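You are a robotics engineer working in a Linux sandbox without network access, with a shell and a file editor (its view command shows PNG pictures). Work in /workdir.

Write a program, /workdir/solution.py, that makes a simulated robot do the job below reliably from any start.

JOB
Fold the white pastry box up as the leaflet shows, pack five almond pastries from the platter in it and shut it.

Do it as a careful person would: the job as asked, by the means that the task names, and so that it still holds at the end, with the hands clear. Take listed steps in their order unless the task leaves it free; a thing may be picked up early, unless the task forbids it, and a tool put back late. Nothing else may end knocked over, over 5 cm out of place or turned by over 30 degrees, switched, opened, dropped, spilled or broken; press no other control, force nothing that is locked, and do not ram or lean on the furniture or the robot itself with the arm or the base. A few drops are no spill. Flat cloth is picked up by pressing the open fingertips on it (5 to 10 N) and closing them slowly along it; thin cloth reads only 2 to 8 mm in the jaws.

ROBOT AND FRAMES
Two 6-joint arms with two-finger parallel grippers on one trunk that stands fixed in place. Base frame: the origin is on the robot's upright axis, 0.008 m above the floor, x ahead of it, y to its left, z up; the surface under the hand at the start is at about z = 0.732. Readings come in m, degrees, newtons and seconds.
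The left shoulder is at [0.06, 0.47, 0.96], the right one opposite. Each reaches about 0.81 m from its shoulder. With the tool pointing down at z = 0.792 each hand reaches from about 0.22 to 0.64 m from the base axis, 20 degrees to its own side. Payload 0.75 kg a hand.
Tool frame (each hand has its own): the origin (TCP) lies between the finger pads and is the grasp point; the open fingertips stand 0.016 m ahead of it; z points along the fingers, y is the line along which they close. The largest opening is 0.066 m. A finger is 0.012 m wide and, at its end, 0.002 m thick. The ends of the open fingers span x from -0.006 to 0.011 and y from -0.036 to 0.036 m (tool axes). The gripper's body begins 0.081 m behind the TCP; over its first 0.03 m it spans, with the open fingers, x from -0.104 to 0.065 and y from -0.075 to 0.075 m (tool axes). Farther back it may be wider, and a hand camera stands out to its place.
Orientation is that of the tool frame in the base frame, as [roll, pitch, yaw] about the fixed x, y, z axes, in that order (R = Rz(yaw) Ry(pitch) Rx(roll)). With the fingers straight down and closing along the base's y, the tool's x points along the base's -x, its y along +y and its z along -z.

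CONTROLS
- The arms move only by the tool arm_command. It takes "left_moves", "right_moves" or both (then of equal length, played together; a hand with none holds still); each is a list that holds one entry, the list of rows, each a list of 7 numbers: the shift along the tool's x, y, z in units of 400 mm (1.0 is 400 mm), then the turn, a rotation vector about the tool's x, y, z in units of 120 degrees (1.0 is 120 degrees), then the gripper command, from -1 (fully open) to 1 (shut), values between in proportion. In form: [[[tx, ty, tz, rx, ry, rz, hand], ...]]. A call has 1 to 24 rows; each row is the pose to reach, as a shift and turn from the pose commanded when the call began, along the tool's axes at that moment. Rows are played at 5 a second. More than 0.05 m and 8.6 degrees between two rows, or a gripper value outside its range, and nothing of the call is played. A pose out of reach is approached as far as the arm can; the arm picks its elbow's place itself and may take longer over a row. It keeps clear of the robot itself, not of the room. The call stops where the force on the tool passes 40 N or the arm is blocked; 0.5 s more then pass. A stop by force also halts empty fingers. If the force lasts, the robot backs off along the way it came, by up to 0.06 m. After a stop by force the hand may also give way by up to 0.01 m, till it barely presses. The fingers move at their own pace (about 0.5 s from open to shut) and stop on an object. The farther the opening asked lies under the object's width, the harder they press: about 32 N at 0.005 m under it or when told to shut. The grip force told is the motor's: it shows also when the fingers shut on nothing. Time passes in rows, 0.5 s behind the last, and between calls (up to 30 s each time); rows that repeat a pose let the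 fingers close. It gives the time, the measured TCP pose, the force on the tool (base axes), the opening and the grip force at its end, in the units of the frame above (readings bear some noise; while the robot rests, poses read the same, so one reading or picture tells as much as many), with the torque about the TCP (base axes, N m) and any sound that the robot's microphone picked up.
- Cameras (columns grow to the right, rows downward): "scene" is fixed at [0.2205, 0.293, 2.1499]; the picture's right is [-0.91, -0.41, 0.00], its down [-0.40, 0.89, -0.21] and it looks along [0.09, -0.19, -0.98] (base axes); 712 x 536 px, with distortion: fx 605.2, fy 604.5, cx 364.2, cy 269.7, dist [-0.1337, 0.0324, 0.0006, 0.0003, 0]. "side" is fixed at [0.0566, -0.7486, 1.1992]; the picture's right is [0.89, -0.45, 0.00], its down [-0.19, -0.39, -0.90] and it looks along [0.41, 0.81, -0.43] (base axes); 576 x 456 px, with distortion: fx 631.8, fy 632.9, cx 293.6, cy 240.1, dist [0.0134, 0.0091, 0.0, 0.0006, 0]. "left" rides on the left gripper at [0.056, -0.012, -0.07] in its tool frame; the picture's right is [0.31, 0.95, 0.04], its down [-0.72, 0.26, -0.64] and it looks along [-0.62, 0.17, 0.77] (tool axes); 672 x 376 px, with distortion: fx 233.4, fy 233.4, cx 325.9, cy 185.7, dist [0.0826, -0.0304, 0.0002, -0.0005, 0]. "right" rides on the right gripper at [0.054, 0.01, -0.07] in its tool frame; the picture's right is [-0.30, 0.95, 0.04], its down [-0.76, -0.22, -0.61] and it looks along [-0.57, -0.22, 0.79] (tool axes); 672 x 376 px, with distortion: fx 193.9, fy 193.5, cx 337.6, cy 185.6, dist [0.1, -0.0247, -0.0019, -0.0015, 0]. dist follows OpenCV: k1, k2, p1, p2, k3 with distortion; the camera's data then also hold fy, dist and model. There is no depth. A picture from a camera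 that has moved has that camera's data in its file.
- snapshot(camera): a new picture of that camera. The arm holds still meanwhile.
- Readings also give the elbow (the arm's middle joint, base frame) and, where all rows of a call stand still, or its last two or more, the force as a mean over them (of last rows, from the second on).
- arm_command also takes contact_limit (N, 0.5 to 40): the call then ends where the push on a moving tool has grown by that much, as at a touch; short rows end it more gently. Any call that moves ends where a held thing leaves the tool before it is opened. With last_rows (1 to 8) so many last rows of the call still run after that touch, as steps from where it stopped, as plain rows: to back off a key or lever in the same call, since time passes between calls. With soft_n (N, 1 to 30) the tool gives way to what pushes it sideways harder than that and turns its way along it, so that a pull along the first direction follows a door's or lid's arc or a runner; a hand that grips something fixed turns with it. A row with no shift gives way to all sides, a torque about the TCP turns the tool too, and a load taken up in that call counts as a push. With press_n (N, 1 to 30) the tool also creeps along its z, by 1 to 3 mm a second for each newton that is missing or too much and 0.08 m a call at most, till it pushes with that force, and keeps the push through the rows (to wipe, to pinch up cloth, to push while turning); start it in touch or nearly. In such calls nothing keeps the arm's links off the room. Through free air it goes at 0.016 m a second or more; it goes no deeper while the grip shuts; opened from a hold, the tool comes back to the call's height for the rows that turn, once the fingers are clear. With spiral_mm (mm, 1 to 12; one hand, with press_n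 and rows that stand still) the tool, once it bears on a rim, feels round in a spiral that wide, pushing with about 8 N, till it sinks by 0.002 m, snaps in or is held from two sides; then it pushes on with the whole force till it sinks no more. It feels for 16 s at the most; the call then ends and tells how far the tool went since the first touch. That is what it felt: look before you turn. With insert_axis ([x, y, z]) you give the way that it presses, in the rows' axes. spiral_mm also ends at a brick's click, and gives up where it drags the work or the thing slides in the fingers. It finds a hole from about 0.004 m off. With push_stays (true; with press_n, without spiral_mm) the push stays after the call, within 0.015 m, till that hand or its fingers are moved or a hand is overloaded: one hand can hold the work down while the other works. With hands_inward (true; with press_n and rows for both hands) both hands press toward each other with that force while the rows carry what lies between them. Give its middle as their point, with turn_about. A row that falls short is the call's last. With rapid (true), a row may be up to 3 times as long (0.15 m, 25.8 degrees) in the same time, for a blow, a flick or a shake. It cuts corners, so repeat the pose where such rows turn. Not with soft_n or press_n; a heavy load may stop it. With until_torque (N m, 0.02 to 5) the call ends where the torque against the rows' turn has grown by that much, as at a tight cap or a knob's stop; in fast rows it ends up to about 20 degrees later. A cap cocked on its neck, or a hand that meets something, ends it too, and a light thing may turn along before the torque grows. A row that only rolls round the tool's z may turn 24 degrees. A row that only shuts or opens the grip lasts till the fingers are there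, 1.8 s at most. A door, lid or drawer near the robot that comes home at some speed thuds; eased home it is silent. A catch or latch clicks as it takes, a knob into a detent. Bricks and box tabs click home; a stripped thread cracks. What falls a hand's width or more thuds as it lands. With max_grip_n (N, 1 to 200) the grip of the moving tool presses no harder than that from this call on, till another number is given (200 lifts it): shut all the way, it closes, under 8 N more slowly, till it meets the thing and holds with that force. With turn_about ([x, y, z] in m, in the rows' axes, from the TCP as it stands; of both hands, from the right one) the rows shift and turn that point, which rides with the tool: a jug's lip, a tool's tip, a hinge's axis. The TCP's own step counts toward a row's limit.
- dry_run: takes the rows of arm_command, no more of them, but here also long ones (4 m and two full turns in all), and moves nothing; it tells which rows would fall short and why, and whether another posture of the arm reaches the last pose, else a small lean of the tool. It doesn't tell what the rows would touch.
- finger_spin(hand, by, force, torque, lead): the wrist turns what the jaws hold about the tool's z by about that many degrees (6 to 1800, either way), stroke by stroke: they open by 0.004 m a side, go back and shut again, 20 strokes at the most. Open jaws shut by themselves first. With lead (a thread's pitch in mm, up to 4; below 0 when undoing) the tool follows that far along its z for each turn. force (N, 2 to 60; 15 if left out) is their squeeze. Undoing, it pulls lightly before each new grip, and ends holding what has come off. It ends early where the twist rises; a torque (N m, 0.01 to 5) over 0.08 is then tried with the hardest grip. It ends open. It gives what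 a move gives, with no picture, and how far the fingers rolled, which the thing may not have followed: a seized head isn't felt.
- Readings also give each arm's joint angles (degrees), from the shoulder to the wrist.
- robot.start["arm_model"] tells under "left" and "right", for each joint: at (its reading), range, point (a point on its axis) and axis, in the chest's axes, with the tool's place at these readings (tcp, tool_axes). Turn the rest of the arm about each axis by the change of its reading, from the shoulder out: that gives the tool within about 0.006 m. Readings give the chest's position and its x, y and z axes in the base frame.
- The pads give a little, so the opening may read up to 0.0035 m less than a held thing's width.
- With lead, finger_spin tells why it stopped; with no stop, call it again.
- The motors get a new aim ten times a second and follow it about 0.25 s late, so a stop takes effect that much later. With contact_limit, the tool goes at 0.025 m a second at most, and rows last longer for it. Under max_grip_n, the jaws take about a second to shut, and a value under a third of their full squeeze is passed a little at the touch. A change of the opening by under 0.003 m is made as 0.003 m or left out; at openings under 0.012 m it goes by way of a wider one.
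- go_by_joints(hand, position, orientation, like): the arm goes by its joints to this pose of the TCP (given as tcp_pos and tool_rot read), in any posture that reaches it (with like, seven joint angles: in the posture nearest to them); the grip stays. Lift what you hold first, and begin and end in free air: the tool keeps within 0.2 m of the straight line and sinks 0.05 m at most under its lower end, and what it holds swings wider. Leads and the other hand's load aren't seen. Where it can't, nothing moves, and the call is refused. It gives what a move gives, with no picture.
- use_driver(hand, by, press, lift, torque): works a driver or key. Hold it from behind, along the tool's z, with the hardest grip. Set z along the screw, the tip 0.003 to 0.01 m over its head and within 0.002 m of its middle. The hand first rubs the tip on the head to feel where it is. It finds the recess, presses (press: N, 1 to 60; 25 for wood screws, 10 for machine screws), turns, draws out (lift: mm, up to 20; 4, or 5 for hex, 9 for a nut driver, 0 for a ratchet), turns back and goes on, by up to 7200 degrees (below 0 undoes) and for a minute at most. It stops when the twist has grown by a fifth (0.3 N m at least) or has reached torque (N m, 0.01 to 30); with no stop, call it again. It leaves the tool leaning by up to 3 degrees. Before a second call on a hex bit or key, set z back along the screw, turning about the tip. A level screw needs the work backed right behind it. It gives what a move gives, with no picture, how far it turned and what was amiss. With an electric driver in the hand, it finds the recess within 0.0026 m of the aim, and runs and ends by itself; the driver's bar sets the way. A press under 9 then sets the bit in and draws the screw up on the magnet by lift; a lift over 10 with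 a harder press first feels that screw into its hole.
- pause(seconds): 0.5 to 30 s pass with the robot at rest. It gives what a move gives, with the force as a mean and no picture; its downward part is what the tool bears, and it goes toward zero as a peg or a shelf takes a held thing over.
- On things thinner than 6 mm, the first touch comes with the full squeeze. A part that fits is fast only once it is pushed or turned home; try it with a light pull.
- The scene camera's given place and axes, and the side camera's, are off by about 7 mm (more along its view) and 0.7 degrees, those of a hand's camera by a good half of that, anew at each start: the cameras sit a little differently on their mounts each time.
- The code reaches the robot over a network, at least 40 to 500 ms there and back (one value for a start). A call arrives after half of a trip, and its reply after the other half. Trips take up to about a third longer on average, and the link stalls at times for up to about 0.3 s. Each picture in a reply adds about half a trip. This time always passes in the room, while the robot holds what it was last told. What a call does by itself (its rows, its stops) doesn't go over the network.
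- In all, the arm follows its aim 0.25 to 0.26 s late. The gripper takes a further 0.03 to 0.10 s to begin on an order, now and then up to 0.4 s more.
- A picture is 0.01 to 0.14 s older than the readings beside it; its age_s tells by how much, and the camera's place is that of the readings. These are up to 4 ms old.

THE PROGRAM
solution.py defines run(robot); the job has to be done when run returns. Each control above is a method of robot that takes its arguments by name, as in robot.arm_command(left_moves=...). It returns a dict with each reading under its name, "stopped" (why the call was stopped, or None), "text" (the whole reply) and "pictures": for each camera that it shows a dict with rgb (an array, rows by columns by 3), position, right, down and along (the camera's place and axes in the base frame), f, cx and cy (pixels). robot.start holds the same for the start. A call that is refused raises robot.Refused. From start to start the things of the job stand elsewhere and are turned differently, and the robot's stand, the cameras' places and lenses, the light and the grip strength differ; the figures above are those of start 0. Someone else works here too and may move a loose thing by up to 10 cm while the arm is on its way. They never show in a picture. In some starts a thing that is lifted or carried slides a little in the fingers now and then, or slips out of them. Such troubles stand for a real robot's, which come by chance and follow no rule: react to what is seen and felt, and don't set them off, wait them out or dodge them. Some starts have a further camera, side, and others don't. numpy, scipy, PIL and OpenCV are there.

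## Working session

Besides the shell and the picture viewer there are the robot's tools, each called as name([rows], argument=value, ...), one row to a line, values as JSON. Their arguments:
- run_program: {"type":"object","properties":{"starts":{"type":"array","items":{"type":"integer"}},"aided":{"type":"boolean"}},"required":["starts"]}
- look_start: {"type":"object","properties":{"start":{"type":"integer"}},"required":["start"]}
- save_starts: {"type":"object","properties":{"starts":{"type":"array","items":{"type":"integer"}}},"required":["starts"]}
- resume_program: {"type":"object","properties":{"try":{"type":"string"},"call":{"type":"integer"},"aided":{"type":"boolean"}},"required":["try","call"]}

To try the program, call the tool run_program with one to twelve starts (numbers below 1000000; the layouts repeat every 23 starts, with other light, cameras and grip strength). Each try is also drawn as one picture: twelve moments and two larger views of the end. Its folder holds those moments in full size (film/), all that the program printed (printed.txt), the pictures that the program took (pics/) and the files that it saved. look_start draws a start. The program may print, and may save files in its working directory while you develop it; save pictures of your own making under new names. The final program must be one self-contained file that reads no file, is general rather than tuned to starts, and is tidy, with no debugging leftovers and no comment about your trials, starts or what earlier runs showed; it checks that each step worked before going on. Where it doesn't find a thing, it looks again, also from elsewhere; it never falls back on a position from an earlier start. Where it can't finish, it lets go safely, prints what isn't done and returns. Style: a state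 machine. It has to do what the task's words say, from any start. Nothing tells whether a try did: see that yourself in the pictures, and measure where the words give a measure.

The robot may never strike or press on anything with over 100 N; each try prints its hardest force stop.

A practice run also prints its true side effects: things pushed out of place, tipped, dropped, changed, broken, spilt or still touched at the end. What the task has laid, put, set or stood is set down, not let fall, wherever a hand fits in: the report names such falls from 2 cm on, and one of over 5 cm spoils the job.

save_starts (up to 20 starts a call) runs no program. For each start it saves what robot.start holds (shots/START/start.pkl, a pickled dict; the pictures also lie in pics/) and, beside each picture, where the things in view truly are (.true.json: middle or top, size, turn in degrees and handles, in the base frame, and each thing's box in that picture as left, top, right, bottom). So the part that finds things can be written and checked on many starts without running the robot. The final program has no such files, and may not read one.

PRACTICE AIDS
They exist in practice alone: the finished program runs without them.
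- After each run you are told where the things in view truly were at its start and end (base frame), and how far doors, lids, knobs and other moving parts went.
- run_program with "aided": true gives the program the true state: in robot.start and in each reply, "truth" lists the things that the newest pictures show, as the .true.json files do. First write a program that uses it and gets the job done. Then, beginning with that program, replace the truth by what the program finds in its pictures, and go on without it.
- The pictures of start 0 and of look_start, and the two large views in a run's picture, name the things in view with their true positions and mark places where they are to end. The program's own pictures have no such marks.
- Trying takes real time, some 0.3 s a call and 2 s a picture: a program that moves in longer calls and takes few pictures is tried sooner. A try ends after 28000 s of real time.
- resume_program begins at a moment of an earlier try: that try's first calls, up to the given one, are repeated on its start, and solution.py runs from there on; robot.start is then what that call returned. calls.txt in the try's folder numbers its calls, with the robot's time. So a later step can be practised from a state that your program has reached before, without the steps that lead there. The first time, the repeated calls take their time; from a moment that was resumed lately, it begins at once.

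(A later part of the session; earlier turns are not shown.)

```bash
cd /workdir && for f in runs/07[145]_start*/out.txt; do awk -v f=$f '/>> move_pastry/{p=1} /shut_lid/{p=0} p&&/left the tool/{print f, $0}' $f | cut -c1-220; done; echo; grep -n -A22 'crease_front' runs/075_start97/out.txt | cut -c1-200 | head -90; sed -n 1,30p src/crust.py
```

```text
runs/071_start46/out.txt    ! 664 stopped in row 6 (right hand): the held thing left the tool; the commanded pose is now the measured one
runs/071_start57/out.txt    ! 699 stopped in row 6 (right hand): the held thing left the tool; the commanded pose is now the measured one
runs/074_start112/out.txt    ! 556 stopped in row 20 (right hand): the held thing left the tool; the commanded pose is now the measured one
runs/074_start112/out.txt    ! 602 stopped in row 17 (right hand): the held thing left the tool; the commanded pose is now the measured one
runs/075_start71/out.txt    ! 514 stopped in row 7 (right hand): the held thing left the tool; the commanded pose is now the measured one

60:302 t610 >> crease_front
61-307 pinched l-22,-118,36 e3,2,1 F12,-16,0 g2/26  
62-308 creased l-26,-134,23 e-1,-1,0 F4,-5,12 g3/28  
63-318 see m0.010 B402,240 -1 front=35 rim=51 inner=12
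64-318 t653 >> lock_front
65-318 t653 >> drag 359,127/17 near side
66-324 towed l-161,-104,32 e-1,1,0 F3,0,11 g2/33  
67-334 see m0.009 B358,128 17
68-334 t687 >> lock_front
69-342 stood r2,-72,54 e2,2,4 F-6,-13,4 g53/0  
70-343 9 5 N 182 r-6,-73,39 e-6,0,-8 F-4,-11,5 g50/0 l-2,46,3 e-2,1,1 F-5,2,17 g40/0  
71-344 9 5 N 202 r-6,-71,32 e-6,-1,-9 F-9,-19,6 g48/1 l-2,46,3 e-2,1,1 F-5,3,17 g40/0  
72-345 9 5 N 220 r-6,-74,27 e-6,-1,-7 F-11,-28,8 g42/4 l-1,46,2 e-1,1,1 F-5,5,18 g40/0  
73-346 9 3 N 228 r-3,-77,25 e-3,0,2 F5,12,7 g34/9 l-1,47,3 e-1,2,1 F-4,5,17 g40/0  
74-347 9 2 N 235 r0,-79,24 e0,0,5 F-5,-12,5 g29/6 l-1,47,3 e-1,2,1 F-4,4,18 g40/0  
75-348 9 1 N 242 r1,-82,23 e1,-1,7 F2,6,8 g24/6 l0,47,3 e0,2,1 F-4,5,19 g40/0  
76-349 9 1 N 246 r1,-83,23 e1,0,9 F6,13,8 g21/16 l0,48,3 e0,3,1 F-2,5,19 g40/0  
77-350 squeezed r1,-84,26 e1,4,14 F2,18,5 g16/32  
78-351 home r2,-84,25 e2,4,17 F-11,-22,28 g19/33  
79-352 squeezed r2,-87,25 e2,1,14 F2,16,6 g11/23  
80-   ! 353 stopped in row 9 (right hand): the force on the tool passed its limit at 40 N (the readings are from after the stop); the commanded pose is now the measured one
81-While locking the inner wall: stopped in row 9 (right hand): the force on the tool passed its limit at 40 N (the readings are from after the stop); the commanded pose is now the measured one
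82-364 see m0.008 B363,131 18 front=90 rim=90 inner=90 nfe=90 fs=89 ffe=90


class Crust:
    """What one picture shows of the pastries: in the box, on the platter and on the bare table."""

    def __init__(self, view, box, platter):
        self.view, self.platter, self.grain = view, platter, Grain(view, box.pose[2, 3])
        self.faces, self.level = box.drawing(view.pose[:3, 3]), box.pose[2, 3] + 0.002 + Pastry.HEIGHT / 2
        charts = [Map(view, pose, 0.012 - half, half - 0.012, 0.003) for pose, half in (platter, (box.pose, vec(0.1, 0.08)))]
        hues = [np.r_[0, self.hue(chart)[chart.bright > 0.22]] for chart in charts]
        self.tints = [np.clip(np.percentile(hue, 25), -0.5, 0.6) for hue in hues]
        self.full = np.clip(max(np.percentile(hue, 97) for hue in hues), 0.9, 1.6)

    @staticmethod
    def hue(chart):
        return chart.tan / np.clip(chart.bright, 0.55, 1)

    def evidence(self, chart, others):
        """1 on a pastry's crust and sugar, -1 on what lies under one, and about 0 where one could be hidden."""
        labels, on_table = chart.draw(self.faces), self.view.backdrop.bears(chart.points[..., :2])
        foreign = self.grain.foreign(chart.rgb) * on_table
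        on_platter = beyond(*np.moveaxis(chart.onto(self.platter[0]), -1, 0), self.platter[1]) < 0
        covered = ndimage.binary_erosion((labels > 0) | on_platter, iterations=int(0.007 / chart.cell), border_value=1)
        tint, size = np.where(on_platter, *self.tints), int(0.024 / chart.cell)
        tan = ramp((self.hue(chart) - tint) / (self.full - tint), 0.2, 0.5)
        crust = np.maximum(tan * covered, ndimage.grey_opening(tan * foreign, size // 3 | 1))
        light = ndimage.uniform_filter(crust * chart.bright, size) / (ndimage.uniform_filter(crust, size) + 0.01)
        found = np.maximum(crust, ndimage.grey_closing(crust, size) * ramp(chart.bright - light, -0.12, 0))
        evidence = found - (1 - found) * (labels < 2) * ramp(chart.bright, 0.15, 0.3)
        return np.where(self.cover(chart, *others), np.float32(-0.1), evidence)
```

```bash
cd /workdir && cat src/fold.py
```

```text
SHUTTING_LINE = -0.045
BENT_LID = 42


def swung(H, degrees):
    """The motion that turns things about a crease."""
    return about(H[:3, 3], H[:3, 0], degrees)


def opening(slant, depth):
    """Finger gap round a panel that meets the closing line at `slant`, its edge `depth` up the outer finger."""
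    return max(CARD, (depth * cos(slant) + CARD) / sin(slant) - 0.096 * depth)


def span(a, b, step):
    """From a (left out) to b in steps no longer than step."""
    return np.linspace(a, b, int(np.ceil(abs(b - a) / step - 1e-6)) + 1)[1:]


class Folder(Watcher):
    """The folds of the box."""

    def __init__(self, robot):
        super().__init__(robot)
        self.strokes = collections.Counter()
        self.lifts = collections.defaultdict(lambda: itertools.cycle(((-2.1, 7), (-3.0, 8), (-2.5, 10), (-1.5, 7))))

    def check_grip(self, arm, name, least=0.0008, most=0.008):
        if not least < arm.gap < most:
            raise Trouble(f"the {name} is not between the fingers")

    def lift_ear(self, name):
        """Press beside the crease with one finger and raise the ear's end with the other, a little differently each time."""
        arm, H, length = self.left, self.box.crease(name), PANELS[name].length
        gap, inner, top, (start, squeeze) = length + 0.005, (-0.005, HALF), 46, next(self.lifts[name])
        H = shift(np.copysign(0.008, -PANELS[name].flat[0, 3]) * self.box.pose[:3, 0]) @ H
        frames = [straddle(H, inner, tilt, gap) for tilt in (start, top)]
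        path = self.approach(Task(arm, frames, OPEN)).to(straddle(H, (-0.006, 0.012), start, OPEN), step=0.02)
        path.to(straddle(H, (-0.006, HALF + 0.001), start, OPEN), step=0.004)
        path.to(straddle(H, (-0.006, HALF), start, OPEN), push=-2 * UP).to().to(frames[0], gap).to()
        self.play(path.to(push=-13 * UP).to(gap=gap - 0.012).to(rows=5), max_grip_n=squeeze); self.note('caught', arm)
        self.check_grip(arm, name, length - 0.005, OPEN)
        inset, path = arm.gap + 0.001 - length, Path(arm)
        for tilt in span(start, top, 3.5):
            inner = (-inset - 0.004 * tilt / top, HALF)
            path.to(straddle(H, inner, tilt, arm.gap), push=-14 * UP - 4 * H[:3, 1])
        self.play(path)
        self.note('lifted', arm)
        path = Path(arm)
        for tilt in span(top, 24, 6):
            path.to(straddle(H, inner, tilt, arm.gap), push=-8 * UP)
        self.play(path.to(straddle(H, inner, 24, OPEN), OPEN, push=0, rows=2), max_grip_n=200)
        self.withdraw(arm)
        self.box.angles[name] = 20

    def raise_by_ear(self, side, top=54):
        """Take the raised back ear across its width and turn the side up with it."""
        arm, H, width = self.left, self.box.crease(side + " side"), 0.0454
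        along = apply(inv(H) @ self.box.panel(side + " back ear"), (0, 0.029, 0))[0]
        F = straddle(H, (0.0023, HALF), -1, width, along)
        path = self.approach(Task(arm, [F, swung(H, top) @ F], OPEN, 20))
        path.to(shift(0.012 * UP) @ F, step=0.02).to(shift(0.003 * UP) @ F, rows=2)
        path.to(gap=width + 0.002, rows=2).to(F, width - 0.015, push=-3 * UP, rows=3).to(rows=3)
        self.play(path, max_grip_n=22)
        self.check_grip(arm, side + " back ear", 0.037, 0.05)
        path = Path(arm)
        for tilt in span(0, top, 3.5):
            path.to(swung(H, tilt) @ F, push=-8 * UP)
        self.play(path.to(rows=8))
        self.note('top', arm)
        path = Path(arm)
        for tilt in span(top, top - 22, 6):
            path.to(swung(H, tilt) @ F, push=-3 * UP)
        self.play(path, max_grip_n=200)
        self.withdraw(arm, 0.06)
        self.box.angles[side + " side"] = 25

    def turn_up(self, name, goal, first, room=0.0, along=0.0, hold=3.0, steepest=50):
        """One stroke: close the fingers round a panel's edge, the tool tilted by `first`, and bend it toward goal.

        `room` is how far the crease floats over the table; it is brought down as the fingers close.
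        """
        arm, H, angle, length = self.left, self.box.crease(name), self.box.angles[name], PANELS[name].length
        first = max(first, angle - 90)
        depth = min(0.036, (length - 0.004) * sin(angle - first), (length * sin(angle) + room - 0.002) / cos(first))
        shut = 90 if depth > 0.029 else 58

        def width(slant):
            return opening(slant, depth)

        def holding(tilt, slant):
            a = tilt + slant
            edge = length * vec(cos(a), sin(a)) + HALF * vec(sin(a), -cos(a))
            return straddle(H, edge + depth * vec(sin(tilt), -cos(tilt)), tilt, -width(slant), along)

        slant, last = angle - first, min(steepest, goal - shut + 3)
        start, wide = holding(first, slant), min(OPEN, width(slant) + 0.018)
        path = self.approach(Task(arm, [start, holding(first, shut), holding(last, shut), holding(last, 90)], wide, 10, 0.05))
        path.to(start @ shift(0, 0.002, -0.004), step=0.015).to().to(start, width(slant), rows=3)
        path.to(push=-7 * UP)
        for s in span(slant, shut, 3.5):
            path.to(holding(first, s), max(0, width(s) - 0.010))
        self.play(path.to(gap=0, rows=2)); self.note('shut', arm)
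        self.check_grip(arm, name, most=0.03)
        slant = min(np.arange(slant, 91), key=lambda s: abs(width(s) - arm.gap - 0.001) - s * 1e-7)
        path = Path(arm).to(holding(first, slant), step=0.004)
        for tilt in span(first, last, 3.5):
            path.to(holding(tilt, slant))
        self.play(path); self.note(f'top {slant:.0f}', arm)
        self.take(self.robot.pause(seconds=hold))
        path = Path(arm)
        for tilt in span(last, max(-10, 0.58 * (last + slant) - slant), 6):
            path.to(holding(tilt, slant), push=-2 * UP)
        self.play(path)
        self.withdraw(arm, min(OPEN, arm.gap + 0.022), by=0.05)
        self.box.angles[name] = 0.57 * (last + slant)

    def twist_ear(self, name, goal=158, hold=10):
        """The right hand pins the flat front flap; the left pinches an ear of a standing side and swings it in."""
        arm, H, angle = self.left, self.box.bent({PANELS[name].parent: 89}).crease(name), self.box.angles[name]
        up = np.copysign(1, H[2, 0])
        F = H @ frame(tool_axes((-up, 0, 0), UP), (0.004 * up, 0.034, 0))
        pinning = Task(self.right, [self.pin(0.05 if name == "near front ear" else -0.05, -0.175)], 0.05, (30, 40, 50), 0.04)
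        twisting = Task(arm, [swung(H, a) @ F for a in (angle, max(angle, 65), goal)], 0.025, 20, 0.04, partner=pinning)
        self.make_room(pinning, twisting)
        self.press(pinning, 15)
        self.play(self.approach(twisting, alone=False).to(twisting.frames[1], step=0.015).to(gap=0, rows=3).to())
        self.check_grip(arm, name)
        path = Path(arm).to(push=-5 * UP)
        for a in span(angle, goal, 7):
            path.to(swung(H, a) @ F)
        self.play(path); self.note('twisted', arm, self.right)
        self.take(self.robot.pause(seconds=hold))
        path = Path(arm)
        for a in span(goal, 0.55 * goal, 7):
            path.to(swung(H, a) @ F)
        self.play(path)
        self.withdraw(arm, 0.022, by=0.04)
        self.withdraw(self.right)
        self.box.angles[name] = 0.53 * goal

    def drag(self, task, side, pose):
        """Move the box to this pose, by a side wall or else by its floor."""
        self.drags += 1
        self.tow(task, side, pose) if side else self.slide(task)
        self.box.pose = pose

    def slide(self, task):
        self.press(task, 10)
        path = Path(task.arm)
        for A, B in zip(task.frames[1:], task.frames[2:]):
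            path.to(push=6 * unit(B[:3, 3] - A[:3, 3] - 1e-4 * UP) - 10 * UP).to(B, step=0.008)
        self.play(path.to()); self.note('dragged', self.left)
        self.withdraw(task.arm, by=0.07)

    def lean(self, side):
        """The shift from the top of an upright side wall to where it stands when left alone."""
        return shift(0.041 * cos(self.box.angles[side]) * self.box.crease(side)[:3, 1])

    def take_side(self, task, side):
        """Pinch a side wall and hold it upright."""
        over, hold = task.frames[:2]
        path = self.approach(task, alone=False).to(self.lean(side) @ over).to(self.lean(side) @ hold, step=0.015)
        self.play(path.to(hold, 0, rows=4).to())
        self.check_grip(task.arm, side)

    def leave_side(self, arm, side):
        self.play(Path(arm).to(self.lean(side) @ arm.aim, 0.026, push=0, rows=3))
        self.withdraw(arm)

    def tow(self, task, side, pose):
        self.take_side(task, side)
        path = Path(task.arm)
        for F in task.frames[1:]:
            path.to(shift(0.007 * UP) @ F, step=0.01, degrees=2.5, rows=2)
        self.play(path.to(task.frames[-1], rows=2)); self.note('towed', task.arm)
        self.box.pose = pose
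        self.leave_side(task.arm, side)

    def turn_round(self, side):
        """Tow a box whose lid lies to the right half a turn round; its flat parts may pass under the robot's deck."""
        here, hold = self.box.pose, next(hold for hold, name in self.handles() if name == side)
        rim, feet = self.box.rim(), apply(here, 1.3 * PANELS["floor"].outline)
        parts = ((rim, self.things + [self.TRUNK]), (rim[rim[:, 2] > self.table + 0.012], self.BODY))

        def moves(sense, x):
            yaws = np.linspace(0, (15 + 100 * x[-1] - yaw_of(here)) % (360 * sense), 16)
            shifts = [np.interp(range(16), (0, 5, 10, 15), stops) for stops in x[:-1].reshape(2, 4)]
            return [shift(a, b, 0) @ about(here[:3, 3], UP, yaw) for a, b, yaw in zip(*shifts, yaws)]

        def towing(way):
            return Task(self.left, [hold] + [move @ hold for move in way], 0.03, 20, 0.05, False)

        def spare(move):
            room = min(clearance(specks(apply(move, points)), blocks) for points, blocks in parts)
            return room - 0.05 * np.sum(~self.backdrop.bears(apply(move, feet)[:, :2]))

        options = []
        for sense in (-1, 1):
            least, best = np.inf, np.zeros(9)
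            for scale in np.geomspace(0.06, 0.006, 400):
                x = np.clip(self.random.normal(best, scale), -0.2, 0.2)
                way = moves(sense, x)
                cost = sum(max(0, 1 - spare(move) / 0.06) ** 3 for move in way) + x @ x
                if cost < least:
                    cost += max(0, 0.6 - self.choose(towing(way), least=0)[1])
                    least, best = (cost, x) if cost < least else (least, best)
            options.append((least, moves(sense, best)))
        _, way = min(options, key=lambda option: option[0])
        P('turning', [round(o[0], 2) for o in options], [I([*mm((M @ here)[:2, 3]), yaw_of(M @ here)]) for M in way[::5]], I([1000 * spare(M) for M in way]))
        if min(map(spare, way)) < 0.003:
            raise Stuck("there is no room to turn the box round")
        self.drag(towing(way), side, way[-1] @ here)

    def raise_front(self):
        """The left hand lifts the box by its near side, the right gets under the front flap and stands it up."""
        left, right, box = self.left, self.right, self.box
        hold = box.bent({"near side": 90}).astride("near side", 0.015)
        lifted = swung(box.panel("flap") @ shift(0, PANELS["flap"].length, 0), -5) @ hold
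        H = box.crease("front")

        def pushing(out, height):
            return straddle(H, (out, height), 0, 0, 0.07) @ frame(turn(UP, 90))

        arc = [pushing(0.103 * cos(a) - 0.010, 0.103 * sin(a) - 0.038) for a in (28, 36, 44, 52, 60)]
        arc += [pushing(0.064 * cos(a) + 0.004, 0.064 * sin(a) - 0.003) for a in (66, 74, 82, 90, 95)]
        before, under = pushing(0.12, 0.006), pushing(0.096, 0.004)
        lifting = Task(left, [hold, lifted], 0.03, 30)
        raising = Task(right, [before, under, *arc], 0, (-25, 25, -35, 35, -45, 45), 0.04, partner=lifting)
        self.make_room(lifting, raising)
        self.take_side(lifting, "near side")
        self.play(self.approach(raising, alone=False).to(before, step=0.015), Path(left).to(lifted, step=0.008))
        self.play(Path(right).to(under, step=0.008)); self.note('under', left, right)
        if np.linalg.norm((right.tips - under)[:2, 3]) > 0.008:
            raise Trouble("the fingers did not get under the front flap")
        self.play(Path(left).to(hold, rows=8), Path(right).to(arc[0], rows=8), max_grip_n=9)
        self.play(Path(left).to().to(push=-8 * UP), max_grip_n=200); self.note('down', left, right)
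        path = Path(right)
        for F in arc[1:]:
            path.to(F, step=0.006)
        self.play(path); self.note('up', left, right)
        self.take(self.robot.pause(seconds=8))
        path = Path(right)
        for a in span(90, 48, 5):
            path.to(pushing(0.064 * cos(a) + 0.004 + 0.02 * max(0, 1 - (a - 48) / 21), 0.064 * sin(a) - 0.003))
        self.play(path)
        self.play(Path(right).to(pushing(0.12, 0.08), step=0.02))
        self.leave_side(left, "near side")
        box.angles["front"] = 50

    def front_point(self, front, rim, inner, inset=0.0):
        """In the front crease's (y, z): a point on the inner wall's outside, with the creases so bent."""
        box = self.box.bent({"front": front, "rim": rim, "inner": inner})
        return apply(inv(box.crease("front")) @ box.panel("inner"), (0, 0.0476 - inset, -HALF))[1:]

    def pin(self, u, v):
        """Both fingertips on the flat card, side by side across the box."""
        return self.box.pose @ frame(tool_axes(-UP, vec(1, 0, 0)), (u, v, HALF))

    def press(self, task, force):
        F = task.frames[1]
        path = self.approach(task, alone=False).to(shift(0.006 * UP) @ F, step=0.02)
        self.play(path.to(F, push=-force * UP, rows=3).to())

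    def crease_front(self):
        """Pinch the front flap just under its two creases and lean it over, so that the lower one keeps a bend."""
        arm, H, angles = self.left, self.box.crease("front"), self.box.angles

        def tip(front, reach=0.044):
            return reach * vec(cos(front), sin(front)) + HALF * vec(-sin(front), cos(front))

        def holding(front, tilt, reach=0.046):
            return straddle(H, tip(front, reach), tilt, CARD, 0.025)

        front, (y, z) = angles["front"], self.front_point(*(angles[name] for name in SPRUNG)) - tip(angles["front"])
        first = np.clip(np.degrees(np.arctan2(z, y)) - 75, -40, 0)
        spread, start = max(0, y * cos(first) + z * sin(first)), holding(front, first, 0.044)
        wide = start @ shift(0, spread / 2, 0)
        task = Task(arm, [wide, holding(27, first), holding(27, 45)], min(OPEN, spread + 0.02), 20, -0.07 * wide[:3, 2])
        self.play(self.approach(task).to(wide, step=0.015).to().to(start, 0, -2 * UP, rows=5).to()); self.note('pinched', arm)
        self.check_grip(arm, "front flap", most=0.012)
        self.play(Path(arm).to(holding(min(front, 27), first + 10), push=-11 * UP, rows=7).to(holding(27, 45), degrees=3.8)); self.note('creased', arm)
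< truncated lines 285-382 >
... wall in the right hand, slide the box and tip it on its front edge."""
        tilts = [-5 if T[2, 1] > 0.05 else 6 for T in (self.box.pose, pose)]
        path = Path(self.right).to(self.on_front(min(tilts)), push=-9 * UP, degrees=4)
        self.box.pose = pose
        self.play(path.to(self.on_front(min(tilts)), step=0.008, degrees=3).to(self.on_front(tilts[1]), degrees=4).to())

    def round_edge(self, name, tilt, slant, depth=0.031):
        """Fingers round the edge of a wing or the flap, which meets the closing line at `slant`."""
        H, a = self.box.crease(name), tilt + slant
        edge = PANELS[name].length * vec(cos(a), sin(a)) + HALF * vec(sin(a), -cos(a))
        return straddle(H, edge + depth * vec(sin(tilt), -cos(tilt)), tilt, -opening(slant, depth), PANELS[name].middle)

    def plan_aloft(self, name, goal):
        H, angle = self.box.crease(name), self.box.angles[name]
        wide = straddle(H, (0.002, 0.006), angle - 30, OPEN, PANELS[name].middle)
        frames = [self.round_edge(name, *grip) for grip in ((angle - 50, 50), (angle - 50, 90), (goal - 87, 90))]
        return Task(self.left, [wide, *frames], OPEN, 40, 0.045 * H[:3, 2])

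    def held(self):
        """The box's pose as the right hand means it; a tipped box sags a little from there."""
        return self.right.aim @ inv(self.on_front(-5)) @ self.box.pose if self.box.tipped else self.box.pose

    def present(self, flat, tips, *tasks):
        """Carry the box near the pose `flat`, tipped by an angle within `tips`, to where these tasks are easy."""
        def place(x, y, yaw, tip):
            return shift(x / 1000, y / 1000, 0) @ flat @ about(FOOT, UP, yaw / 3) @ about(FOOT, (1, 0, 0), tip / 2)

        def moving(poses):
            return self.holding_front(*(pose @ sag for pose in (self.box.pose, *poses))).as_held()

        sag, yaw = inv(self.box.pose) @ self.held(), yaw_of(flat)
        hold = self.held() @ inv(self.box.pose) @ self.on_front(-5 if tips[0] else 6)
        ease, way = self.best_place([Task(self.right, [hold], 0.01, 0, 0, False).as_held(), *tasks], moving, place,
                                    (-100, -120, -75 - 3 * yaw, 2 * tips[0]), (100, 100, 120 - 3 * yaw, 2 * tips[1]))
        if ease < -0.1:
            raise Stuck("there is no room to fold the lid")
        for pose in way:
            self.carry(pose @ sag)
        P('present', round(ease, 1), len(way), I(mm(way[-1][:3, 3])), I(rotvec(way[-1][:3, :3])))

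    def fold_lid(self, strokes):
        """The right hand tips the box forward, so that its lid floats, and the left makes these (panel, goal, hold) strokes."""
        flat = self.box.pose
        tipped = [flat @ about(FOOT, UP, yaw - yaw_of(flat)) @ about(FOOT, (1, 0, 0), 15) for yaw in (-5, 38)]
        self.make_room(self.holding_front(flat, *tipped))
        self.take_front(*tipped)
        try:
            for name, goal, hold in strokes:
                for _ in range(3):
                    self.lookout(self.left)
                    self.present(flat, (11, 30), self.plan_aloft(name, goal))
                    self.see(self.left); self.note('tipped', self.right)
                    self.check_grip(self.right, "front wall", 0.005, 0.014)
                    if self.choose(self.plan_aloft(name, goal))[1] > -0.1:
                        break
                self.fold_aloft(name, goal, hold)
        finally:
            self.put_flat(flat)

    def put_flat(self, flat):
        """Set the tipped box down near where it stood, and let it go."""
        self.let_go(self.left)
        self.box.pose = self.held()
        with contextlib.suppress(Trouble):
            self.lookout(self.left)
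            self.present(flat, (0, 0))
        if self.box.tipped:
            self.carry(flat)
        self.withdraw(self.right, 0.03)

    def fold_aloft(self, name, goal, hold):
        """Close the fingers round a panel of the floating lid and turn it over its crease."""
        arm, task, first, last = self.left, self.plan_aloft(name, goal), self.box.angles[name] - 50, goal - 87
        path = self.approach(task, alone=False).to(task.frames[1], step=0.012).to(task.frames[2], opening(50, 0.031), rows=5)
        for slant in span(50, 90, 3.5):
            path.to(self.round_edge(name, first, slant), max(0, opening(slant, 0.031) - 0.010))
        self.play(path.to(gap=0, rows=2)); self.note('shut', arm, self.right)
        self.check_grip(arm, name, most=0.02)
        path = Path(arm)
        for tilt in span(first, last, 4.5):
            path.to(self.round_edge(name, tilt, 90))
        self.play(path); self.note('top', arm, self.right)
        self.take(self.robot.pause(seconds=hold))
        path = Path(arm)
        for tilt in span(last, 0.58 * goal - 90, 6):
            path.to(self.round_edge(name, tilt, 90))
        self.play(path.to(gap=0.03, rows=3).to().to(path.end[0] @ shift(0, 0, -0.055), step=0.015))
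        self.box.angles[name] = 0.55 * goal

    def behind_lid(self, back, lid, reach=0.153, off=0.0):
        """Fingertips on the lid's outside, `reach` from its crease, with the back wall and the lid so bent."""
        point = apply(self.box.bent({"back": back, "lid": lid}).panel("lid"), (0, reach, -HALF - off))
        lean = np.interp(back + lid, (85, 170), (50, 40))
        axes = self.box.pose[:3, :3] @ turn((1, 0, 0), -lean) @ tool_axes(-UP, vec(1, 0, 0))
        return frame(axes, point) @ shift(0.0049 * np.interp(back + lid + lean, (170, 190), (1, -1)), 0, 0)

    def plan_raising(self, start=21):
        """The tasks of pinning the floor, of lifting the lid by a wing, and of standing it up from `start` on."""
        arm, box, options = self.left, self.box, []
        H = box.crease("back")
        for wing in ("near wing", "far wing"):
            F = box.astride(wing, 0.013, apply(inv(box.crease(wing)) @ box.panel("lid"), (0, 0.075, 0))[0])
            F = about(F[:3, 3], H[:3, 0], -33) @ F
            options.append(Task(arm, [F, swung(H, 70 - box.angles["back"]) @ F], 0.03, 0, -0.055 * F[:3, 2]))
        lifting = max(options, key=lambda task: self.choose(task)[0])
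        arc = [self.behind_lid(a, 6, off=0.020 * np.tan(np.radians(max(0, 49 - a)))) for a in span(start - 17, 88, 4)]
        arc += [self.behind_lid(90, a) for a in (10, 14, 18, 22)]
        return Task(self.right, [self.pin(0, 0.0)], 0.04, (30,), 0.06), lifting, Task(arm, arc, 0.04, 0, -0.04 * arc[0][:3, 2])

    def lift_lid(self):
        """The right hand pins the floor and the left lifts the lid by a wing."""
        arm, H, (pinning, lifting, _) = self.left, self.box.crease("back"), self.plan_raising()
        start = self.box.angles["back"]
        self.press(pinning, 15)
        F, path = lifting.frames[1], self.approach(lifting, alone=False)
        self.play(path.to(F, step=0.015).to(gap=0, rows=3).to())
        self.check_grip(arm, "wing")
        path = Path(arm)
        for a in [*span(start, 70, 4), *[70] * 10, *span(70, 32, 4)]:
            path.to(swung(H, a - start) @ F)
        self.play(path); self.note('lifted', arm)
        self.withdraw(arm, 0.025, by=0.05)
        self.withdraw(self.right, by=0.08)
        self.box.angles.update(back=21, lid=4)

    def stand_lid(self):
        """The right hand pins the floor; the left gets behind the lifted lid and stands it up."""
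        arm, (pinning, _, standing) = self.left, self.plan_raising(self.box.angles["back"])
        self.press(pinning, 15)
        path = self.approach(standing, alone=False)
        for F in standing.frames[1:]:
            path.to(F, step=0.012)
        self.play(path.to()); self.note('up', arm)
        self.take(self.robot.pause(seconds=10))
        path = Path(arm)
        for a in span(100, 48, 5):
            path.to(self.behind_lid(a, 6))
        self.play(path.to(path.end[0] @ shift(0, 0, -0.05), step=0.02))
        self.withdraw(self.right, by=0.08)
        self.box.angles.update(back=42, lid=8)

    def before_front(self, v, height):
        """Fingertips side by side, coming from in front of the box."""
        return self.box.pose @ frame(turn((1, 0, 0), 45) @ tool_axes(-UP, vec(1, 0, 0)), (SHUTTING_LINE, v, height)) @ shift(-0.0049, 0, 0)

    def press_over(self, name, goal=156, hold=10):
        """Take a standing side or wing by its edge and carry that over inward; this splays the ears of a side."""
        arm, H, angle = self.left, self.box.crease(name), min(self.box.angles[name], 84)
        along, reach = PANELS[name].middle, PANELS[name].length - 0.007

        def holding(a):
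            return straddle(H, reach * vec(cos(a), sin(a)), np.interp(a, (50, 90, 145), (-15, 0, 46)), 0, along)

        path = self.approach(Task(arm, [holding(a) for a in (angle, 110, goal)], 0.03, 20, 0.04))
        self.play(path.to(holding(angle), step=0.015).to().to(gap=0, rows=3).to(rows=4), max_grip_n=12)
        self.check_grip(arm, name)
        path = Path(arm).to(push=-8 * UP)
        for a in span(angle, goal, 5):
            path.to(holding(a), push=-np.interp(a, (90, 130), (8, 14)) * UP)
        self.play(path.to()); self.note('over', arm)
        for force in (18, 22, 26):
            if arm.tips[2, 3] > arm.aim[2, 3] + 0.0015:
                self.play(Path(arm).to(push=-force * UP, rows=2).to()); self.note('more', arm)
        self.take(self.robot.pause(seconds=hold))
        path = Path(arm)
        for a in span(goal, 0.59 * goal, 6):
            path.to(holding(a), push=-np.interp(a, (100, 160), (2, 12)) * UP)
        self.play(path, max_grip_n=200)
        self.withdraw(arm, 0.025, by=0.04)
        self.box.angles.update({name: 0.59 * goal} | {ear: -37 for ear, panel in PANELS.items() if panel.parent == name})
        self.strokes[name] += 1

    def on_corner(self, lid, flap, reach=0.025):
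        """One fingertip on the lid and the other on its flap, `reach` from the crease: the frame and the gap."""
        box = self.box.bent({"back": 88, "lid": lid + 2, "flap": flap})
        low, high = apply(box.panel("flap"), (SHUTTING_LINE, reach, -HALF)), apply(box.panel("lid"), (SHUTTING_LINE, 0.15, -HALF))
        return frame(tool_axes(np.cross(high - low, box.pose[:3, 0]), high - low), (low + high) / 2), np.linalg.norm(high - low)

    def plan_shutting(self, back=42, lid=8):
        """The tasks of stopping the box at its front, of swinging the lid over, and of tucking the flap in.

        A lid that is bent already is swung by the back wall.
        """
        stop, flap, ahead = self.before_front(-0.095, 0.04), np.clip(self.box.angles["flap"], 35, 62), self.box.pose[:3, 1]
        arc = [self.behind_lid(a, lid, np.interp(a, (45, 90), (0.15, 0.08))) for a in span(back - 12, 90, 4)]
        arc += [self.behind_lid(90, a, np.interp(a, (10, 58), (0.08, 0.06))) for a in span(lid, 58, 3)]
        arc = [shift(SHUTTING_LINE * self.box.pose[:3, 0]) @ F for F in arc]
        backing = frame(arc[-1][:3, :3], apply(self.box.pose, (SHUTTING_LINE, 0.0945, 0.038))) @ shift(0.0049, 0, 0)
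        if lid > BENT_LID:
            arc = [shift(off * ahead - min(0.016, off / 2) * UP) @ backing for off in np.linspace(0.06, 0, 13)]
        taken, gap = self.on_corner(66, flap)
        coming = [frame(taken[:3, :3], self.on_corner(a, flap)[0][:3, 3]) for a in span(36 if lid > BENT_LID else 48, 66, 3)]
        swinging = Task(self.left, [*arc, backing], 0.04, 0, -0.04 * arc[0][:3, 2], False)
        return (Task(self.right, [stop], 0.04, 0, -0.03 * stop[:3, 2]), swinging,
                Task(self.right, [*coming, self.on_corner(78, 103)[0]], gap, 40, 0.012, False, swinging))

    def shut_lid(self):
        """The left hand swings the lid over and then backs the box; the right tucks the flap in and presses the lid home."""
        left, right, angles, ahead = self.left, self.right, self.box.angles, self.box.pose[:3, 1]
        stopping, swinging, tucking = self.plan_shutting(angles["back"], angles["lid"])
        (_, *arc, backing), (_, *coming, _), bent = swinging.frames, tucking.frames, angles["lid"] > BENT_LID
        self.make_room(stopping, swinging, tucking)
        self.play(self.approach(stopping, alone=False).to(stopping.frames[1], step=0.01))
        self.play(self.approach(swinging, alone=False).through(arc, step=0.012).to()); self.note('half', left, right)
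        if left.tips[2, 3] > left.aim[2, 3] + 0.01:
            self.play(Path(left).through(arc[::-1], step=0.012))
            raise Trouble("the lid has caught on a side wall")
        angles.update(back=90, lid=angles["lid"] if bent else 58)
        self.play(Path(right).to(self.before_front(-0.14, 0.07), step=0.02))
        self.play(self.approach(tucking, alone=False).through(coming).to(push=-3 * UP)); self.note('taken', left, right)
        if not bent:
            path = Path(left).to(shift(0.012 * UP + 0.02 * ahead) @ arc[-1], step=0.012).to(shift(0.025 * (UP + ahead)) @ backing, step=0.015)
            self.play(path.to(shift(0.012 * ahead) @ backing, step=0.012).to(backing, step=0.004).to()); self.note('backed', left, right)
        if any(self.tuck_flap(extra) for extra in (0, 3, 6)):
            self.take(self.robot.pause(seconds=10))
        self.play(Path(left).to(shift(0.03 * ahead) @ backing, step=0.01))
        self.withdraw(left, by=0.08); self.note('left off')
        self.withdraw(right, by=0.09)
        self.take(self.robot.pause(seconds=5))
        angles.update(SHUT)

    def on_lid(self, lid):
        """One fingertip on the lid near its flap, the other in the air before the box."""
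        point = apply(inv(self.box.pose) @ self.box.bent({"back": 90, "lid": lid}).panel("lid"), (0, 0.155, -HALF))
        return straddle(self.box.pose, point[1:], 14, -0.05, SHUTTING_LINE)

    def tuck_flap(self, extra):
        """Bend the flap in while the lid sinks, and let it go behind the front wall; tells whether the lid then goes home.

        The flap is pushed `extra` newtons harder, and harder still while the hand falls short.
        """
        left, right, ahead = self.left, self.right, self.box.pose[:3, 1]
        for lid, bend, force in ((66, 62, 0), (68, 80, 4), (70, 95, 7), (73, 102, 9), (76, 102, 9), (79, 100, 8)):
            while True:
                self.play(Path(right).to(*self.on_corner(lid, bend), force * (1 + extra / 9) * ahead - 3 * UP, rows=5).to(),
                          Path(left).to(push=-0.7 * force * ahead, rows=5))
                self.note(f'tuck {lid} {bend}', right)
                if lid != 73 or extra >= 9 or (right.tips - right.aim)[:3, 3] @ ahead > 0.0005:
                    break
                extra += 3
        self.play(Path(right).to(self.on_lid(82), 0.05, -3 * UP, rows=6), Path(left).to(push=0, rows=5)); self.note('off', right)
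        for lid, short in ((86, 0.01), (90, 0.003)):
            self.play(Path(right).to(self.on_lid(lid), rows=4).to()); self.note('down', left, right)
            if right.tips[2, 3] > right.aim[2, 3] + short:
                return False
        return True
```

```bash
cd /workdir && sed -n 283,384p src/fold.py; grep -B6 -A6 '! 699' runs/071_start57/out.txt | cut -c1-200; grep -B4 -A5 '! 664' runs/071_start46/out.txt | cut -c1-200; sed -n 82,96p runs/075_start97/out.txt | cut -c1-200
```

```text
        self.check_grip(arm, "front flap", most=0.012)
        self.play(Path(arm).to(holding(min(front, 27), first + 10), push=-11 * UP, rows=7).to(holding(27, 45), degrees=3.8)); self.note('creased', arm)
        self.take(self.robot.pause(seconds=10))
        self.play(Path(arm).to(holding(36, 12), push=0, degrees=4))
        self.withdraw(arm, 0.03, by=0.07)
        angles.update(front=36, rim=52, inner=12)

    def rolling(self, front, total):
        """One fingertip near the inner wall's edge and the other finger on the front wall's outside: the frame and the gap."""
        rim = np.interp(total - front, (0, 64, 108, 160, 180), (0, 52, 88, 88, 72))
        tip = self.front_point(front, rim, total - front - rim, 0.008)
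        y, z = 0.037 * vec(cos(front), sin(front)) + (HALF, 0) - tip
        tilt = np.clip(np.degrees(np.arctan2(z, y)), -42, 6)
        gap = y / cos(tilt) if tilt > -42 else 0.05
        return straddle(self.box.crease("front"), tip, tilt, gap), gap

    def lock_front(self):
        """The left hand pins the box; the right stands the front up, rolls the inner wall over and squeezes it home."""
        arm, angles, inward = self.right, self.box.angles, self.box.pose[:3, 1]
        front, hook = angles["front"], angles["rim"] + angles["inner"]
        totals = np.maximum.accumulate(np.minimum(185, (front + hook, 78 + hook, 88 + hook, 165)))
        stages = np.c_[(front, max(front, 60), 85, 86), totals]
        frames = [self.rolling(*stage)[0] for stage in [*stages, (90, 195), (90, 230), (90, 270)]]
        before = shift(-0.018 * inward) @ frames[0]
        pinning = Task(self.left, [self.pin(0, 0.045)], 0.04, (-35,), 0.06)
        task = Task(arm, [before, *frames, self.on_front(10)], 0.05, 30, 0.03, partner=pinning)
        self.make_room(pinning, task)
        self.press(pinning, 14)
        path = self.approach(task, alone=False).to(before, self.rolling(*stages[0])[1], step=0.012).to(frames[0], step=0.008)
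        for a, b in zip(stages, stages[1:]):
            for stage in np.linspace(a, b, int(np.abs(b - a).max() / 4) + 3)[1:]:
                path.to(*self.rolling(*stage), np.interp(stage[0], (60, 85), (0, 4)) * inward)
        self.play(path); self.note('stood', arm)
        latched = self.roll_over(totals[-1]) and self.latch()
        free = shift(-0.003 * inward) @ self.on_front(0, arm.tips[2, 3] - self.table + 0.004, OPEN)
        self.play(Path(arm).to(push=-2 * UP).to(free, OPEN, push=0, rows=7).to()); self.note('released', arm)
        self.withdraw(arm, by=0.08)
        self.withdraw(self.left, by=0.08)
        angles.update(LOCKED if latched else SPRUNG)

    def roll_over(self, total):
        """Press and then squeeze the inner wall round, step by step as it gives way, with the front wall held upright."""
        arm, H, force, backing, stalls = self.right, self.box.crease("front"), 9, 5, 0
        while total < 244 and stalls < 4:
            F, gap = self.rolling(np.interp(total, (172, 184, 216, 236), (86, 90, 87.5, 88.5)), total + 8)
            squeeze = force * max(0, sin(total - 180)) / 1500
            push = -backing * H[:3, 1] - force * max(0.3, cos(total - 180)) * UP
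            relief = 0.7 if np.linalg.norm(self.left.force) > 27 else 1
            self.play(Path(arm).to(F, max(0, gap - squeeze), push, rows=3).to(), Path(self.left).to(push=relief * self.left.aim_push))
            inner, outer = apply(inv(H) @ arm.tips, [(0, -arm.gap / 2, 0), (0, arm.gap / 2, 0)])
            y, z = inner[1:] - (-0.006, 0.0495)
            now = np.degrees(np.arctan2(z, y)) % 360 + 2 if np.hypot(y, z) < 0.048 or z > -0.02 else 180 + np.degrees(np.arccos(min(1, -y / 0.048)))
            behind = outer[1] - apply(inv(H) @ F, (0, gap / 2, 0))[1]
            self.note(f'{force} {backing:.0f} N {now:.0f}', arm, self.left)
            stalls += force == 24
            force = min(24, force + 3) if now < total + 4 else max(9, force - 5)
            strain = max(0, np.linalg.norm(arm.force) - 28)
            total, backing = max(now, total + 1), np.clip(backing + 900 * behind - strain, 0, 16)
        return total >= 244

    def latch(self):
        """Squeeze the double wall and rock the fingers, which works the tabs over the floor and into their slots."""
        arm, outward = self.right, -self.box.pose[:3, 1]
        for height in (0.011, 0.011, 0.006, 0.006, 0.006):
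            if height < 0.01 and arm.gap > 0.0098 and arm.tips[2, 3] > self.box.pose[2, 3] + 0.008:
                self.play(Path(arm).to(self.on_front(4, height, 0.028), 0.028, push=-8 * UP, rows=4).to(rows=3)); self.note('low', arm)
            path = Path(arm).to(self.on_front(10, height), 0, -2 * UP, rows=4).to()
            self.play(path.to(self.on_front(-5, height), push=7 * outward, rows=6).to(rows=2)); self.note('squeezed', arm)
            self.play(Path(arm).to(self.on_front(10, height - 0.002), push=-18 * UP, rows=7).to(rows=4)); self.note('home', arm)
            if "click" in self.heard:
                break
        return "click" in self.heard or arm.gap < 0.0102

    def on_front(self, tilt, height=0.007, gap=0.0097):
        """Fingers astride the double front wall, the outer one on its outside."""
        return straddle(self.box.crease("front"), (HALF, height), tilt, -gap)

    def seat_front(self):
        """Press on top of the front wall so that its tabs go right into their slots."""
        F = self.pin(0, -0.0868) @ shift(0, 0, -0.051)
        task = Task(self.left, [F], 0.06, 20, 0.03)
        self.make_room(task)
        self.press(task, 10); self.note('top', self.left)
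        self.play(Path(self.left).to(push=-18 * UP, rows=2).to(rows=3).to(push=-26 * UP, rows=2).to(rows=6)); self.note('top', self.left)
        self.withdraw(self.left, by=0.04)

    def holding_front(self, *poses):
        """The task of holding the front wall while the box goes through these poses."""
        frames = [pose @ inv(self.box.pose) @ self.on_front(-5 if pose[2, 1] > 0.05 else 6) for pose in poses]
        return Task(self.right, frames, 0.03, (20, -20), 0.06 * (poses[0][2, 1] < 0.05), False)

    def take_front(self, *poses):
        """Grip the double front wall with the right hand, so that it can bring the box to these poses."""
        path = self.approach(self.holding_front(self.box.pose, *poses), alone=False)
        path.to(shift(0.055 * UP) @ self.on_front(0)).to().to(self.on_front(0), step=0.012)
        self.play(path.to(push=-3 * UP).to(gap=0, rows=3).to().to(push=-10 * UP)); self.note('pinch', self.right)
        self.check_grip(self.right, "front wall", 0.005, 0.014)

    def carry(self, pose):
        """With the front wall in the right hand, slide the box and tip it on its front edge."""
        tilts = [-5 if T[2, 1] > 0.05 else 6 for T in (self.box.pose, pose)]
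        path = Path(self.right).to(self.on_front(min(tilts)), push=-9 * UP, degrees=4)
691 slot 4 right gap 0.051 tilt [-26. -10.]  
691 t1462 >> move_pastry
691 hover 1 -24,-23 23,-21 66,-14 -3,60 201,-145
694 at r201,-144,16 e-1,1,-1 F-17,-12,3 g51/0  
695 grip r204,-143,16 e2,1,3 F-5,-5,5 g27/3  
697 carried r-66,-20,68 e-1,0,-2 F-6,-17,0 g27/2  
   ! 699 stopped in row 6 (right hand): the held thing left the tool; the commanded pose is now the measured one
700 down r-64,-18,24 e2,2,7 F-2,-6,3 g0/7  
709 see m0.028 B373,61 4
714 pastries 1 -36,-18 23,-21 67,-14 -3,60 -94,-15
720 slot 3 left gap 0.051 tilt [0. 0.]  
720 t1512 >> move_pastry
720 hover 1 -36,-16 23,-21 67,-14 -3,60 -94,-15
659 t1451 >> move_pastry
659 hover 1 85,-346 22,-364 -28,-350 214,-275 140,-309
662 at r215,-275,12 e0,0,-2 F-16,-10,4 g50/0  
663 grip r217,-275,12 e1,0,0 F-14,-10,4 g28/3  
   ! 664 stopped in row 6 (right hand): the held thing left the tool; the commanded pose is now the measured one
666 carried r4,61,83 e4,2,13 F-9,-19,1 g0/3  
While packing the pastries: the pastry is not between the fingers
673 see m0.011 B390,59 4 lid=10
678 pastries 1 84,-344 22,-362 -28,-348 215,-270 141,-307
683 slot 0 right gap 0.051 tilt [-18. -26.]  
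364 see m0.008 B363,131 18 front=90 rim=90 inner=90 nfe=90 fs=89 ffe=90
364 t747 >> seat_front
369 top l-1,-87,54 e-1,0,1 F9,-11,18 g60/0  
370 top l-1,-86,54 e-1,0,1 F7,-11,30 g60/0  
378 see m0.009 B363,131 18
378 t773 >> seat_front
383 top l0,-87,54 e0,0,1 F5,-4,17 g60/0  
384 top l0,-87,54 e0,0,1 F4,-3,31 g60/0  
392 see m0.009 B363,131 18
392 t798 >> seat_front
397 top l0,-86,54 e0,1,1 F2,-2,14 g60/0  
   ! 398 stopped in row 10 (left hand): the force on the tool passed its limit at 40 N (the readings are from after the stop); the commanded pose is now the measured one
While locking the inner wall: stopped in row 10 (left hand): the force on the tool passed its limit at 40 N (the readings are from after the stop); the commanded pose is now the measured one
407 see m0.010 B363,131 18
407 t824 >> seat_front
```

```bash
cd /workdir && sed -n 96,104p runs/075_start97/out.txt | cut -c1-200; grep -n heard runs/075_start97/out.txt; for d in runs/069_* runs/071_* runs/074_* runs/075_*; do echo -n "${d#runs/} "; awk '/>> lock_front/{l++} /squeezed/{s=s" s"$0; sub(/ s[0-9]+ squeezed.* g/," s",s); sub(/\/[0-9]+ *$/,"",s)} /heard/{n=gsub(/click/,"click"); s=s" C"n} /passed its limit/{s=s" STOP"} />> seat_front/{s=s" |"} / top l.*g60/{split($3,a,","); s=s" "a[3]} />> take_front/{exit} END{print l, s}' $d/out.txt; done
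```

```text
407 t824 >> seat_front
412 top l0,-87,54 e0,0,2 F8,-8,19 g60/1  
413 top l0,-86,54 e0,0,1 F8,-10,33 g60/0  
421 see m0.008 B363,132 18
421 t849 >> take_front 400,132/-5
424 pinch r-1,-91,2 e-1,-2,-5 F-1,-2,12 g8/22  
present 0.8 3 375,124,786 22,4,19
431 see m0.010 B380,115 17
431 tipped r1,-89,1 e0,-8,-3 F4,3,2 g8/22  
112:   ! 444 heard: click, click
069_start12 2  s18 s17 s9 C2 | 52 50
069_start13 2  s18 s15 s9 C2 | 52 52
069_start14 2  s9 C2 | 53 51
069_start15 2  s15 s9 C2 | 50
069_start16 2  s13 s9 C2 | 50 49
069_start17 2  s16 s14 s8 C2 | 52 51
069_start18 3  s14 s9 C2 |
069_start19 2  s18 s16 s9 C2 | 50 49
069_start20  
069_start21 2  s15 s14 s9 C2 | 52 51
069_start22 3  s16 s11 STOP STOP s9 C2 | 51 50
071_start36 2  s17 s15 s9 C2 | 52 51
071_start42 2  s11 s9 C2 | 51 50
071_start43   STOP STOP
071_start45 2  s16 s9 C2 | 52 51
071_start46 2  s19 s9 C2 STOP STOP | 52 52
071_start47 4  s17 s16 s9 C2 | 52 50
071_start49 3  STOP STOP s16 s9 C2 | 52 51
071_start51 4  STOP STOP s16 s9 C2 | 53 51
071_start55 2  s14 s9 C2 | 52 50
071_start56 2  s16 s11 s9 C2 |
071_start57 2  s19 s15 s9 C2 s9 | 52
071_start66   STOP STOP
074_start111 2  s18 s16 s9 C2 | 50 49
074_start112 2  s17 s16 s9 C2 | 52 51
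074_start71 4  STOP STOP s16 s14 s9 C2 |
074_start73 2  s9 C2 | 51 49
074_start75 2  s18 s9 C2 | 52 50
074_start76 2  s11 s9 C2 | 50
074_start77 2  s18 s15 s9 C2 | 51 50
074_start80 2  s11 s9 C2 | 52 STOP STOP | 52 STOP STOP | 51 51
074_start81 3  STOP STOP s10 C2 | 51 50
074_start82 2  s16 s16 s9 C2 | 53 53
074_start83 2  s17 s9 C2 | 51 50
074_start91 2  s17 s9 C2 | 51 50
075_start101 4  STOP STOP s18 s10 C2 | 51 49
075_start102 2  s16 s9 C2 | 51 50
075_start107 2  s18 s16 s9 C2 | 51 50
075_start108 2  s18 s9 C2 | 51 50
075_start114 2  s16 s15 s9 C2 | 52 51
075_start135 2  s11 s9 C2 | 52 51
075_start71 2  s16 s9 C2 | 53
075_start92 2  s14 s9 C2 | 52 50
075_start93 2  s16 s11 s9 C2 | 51 51
075_start95 2  s16 s14 s9 C2 | 52 51
075_start97 2  s16 s11 STOP STOP | 54 54 | 54 54 | 54 STOP STOP | 54 54
075_start99 2  s16 s9 C2 | 51 50
```

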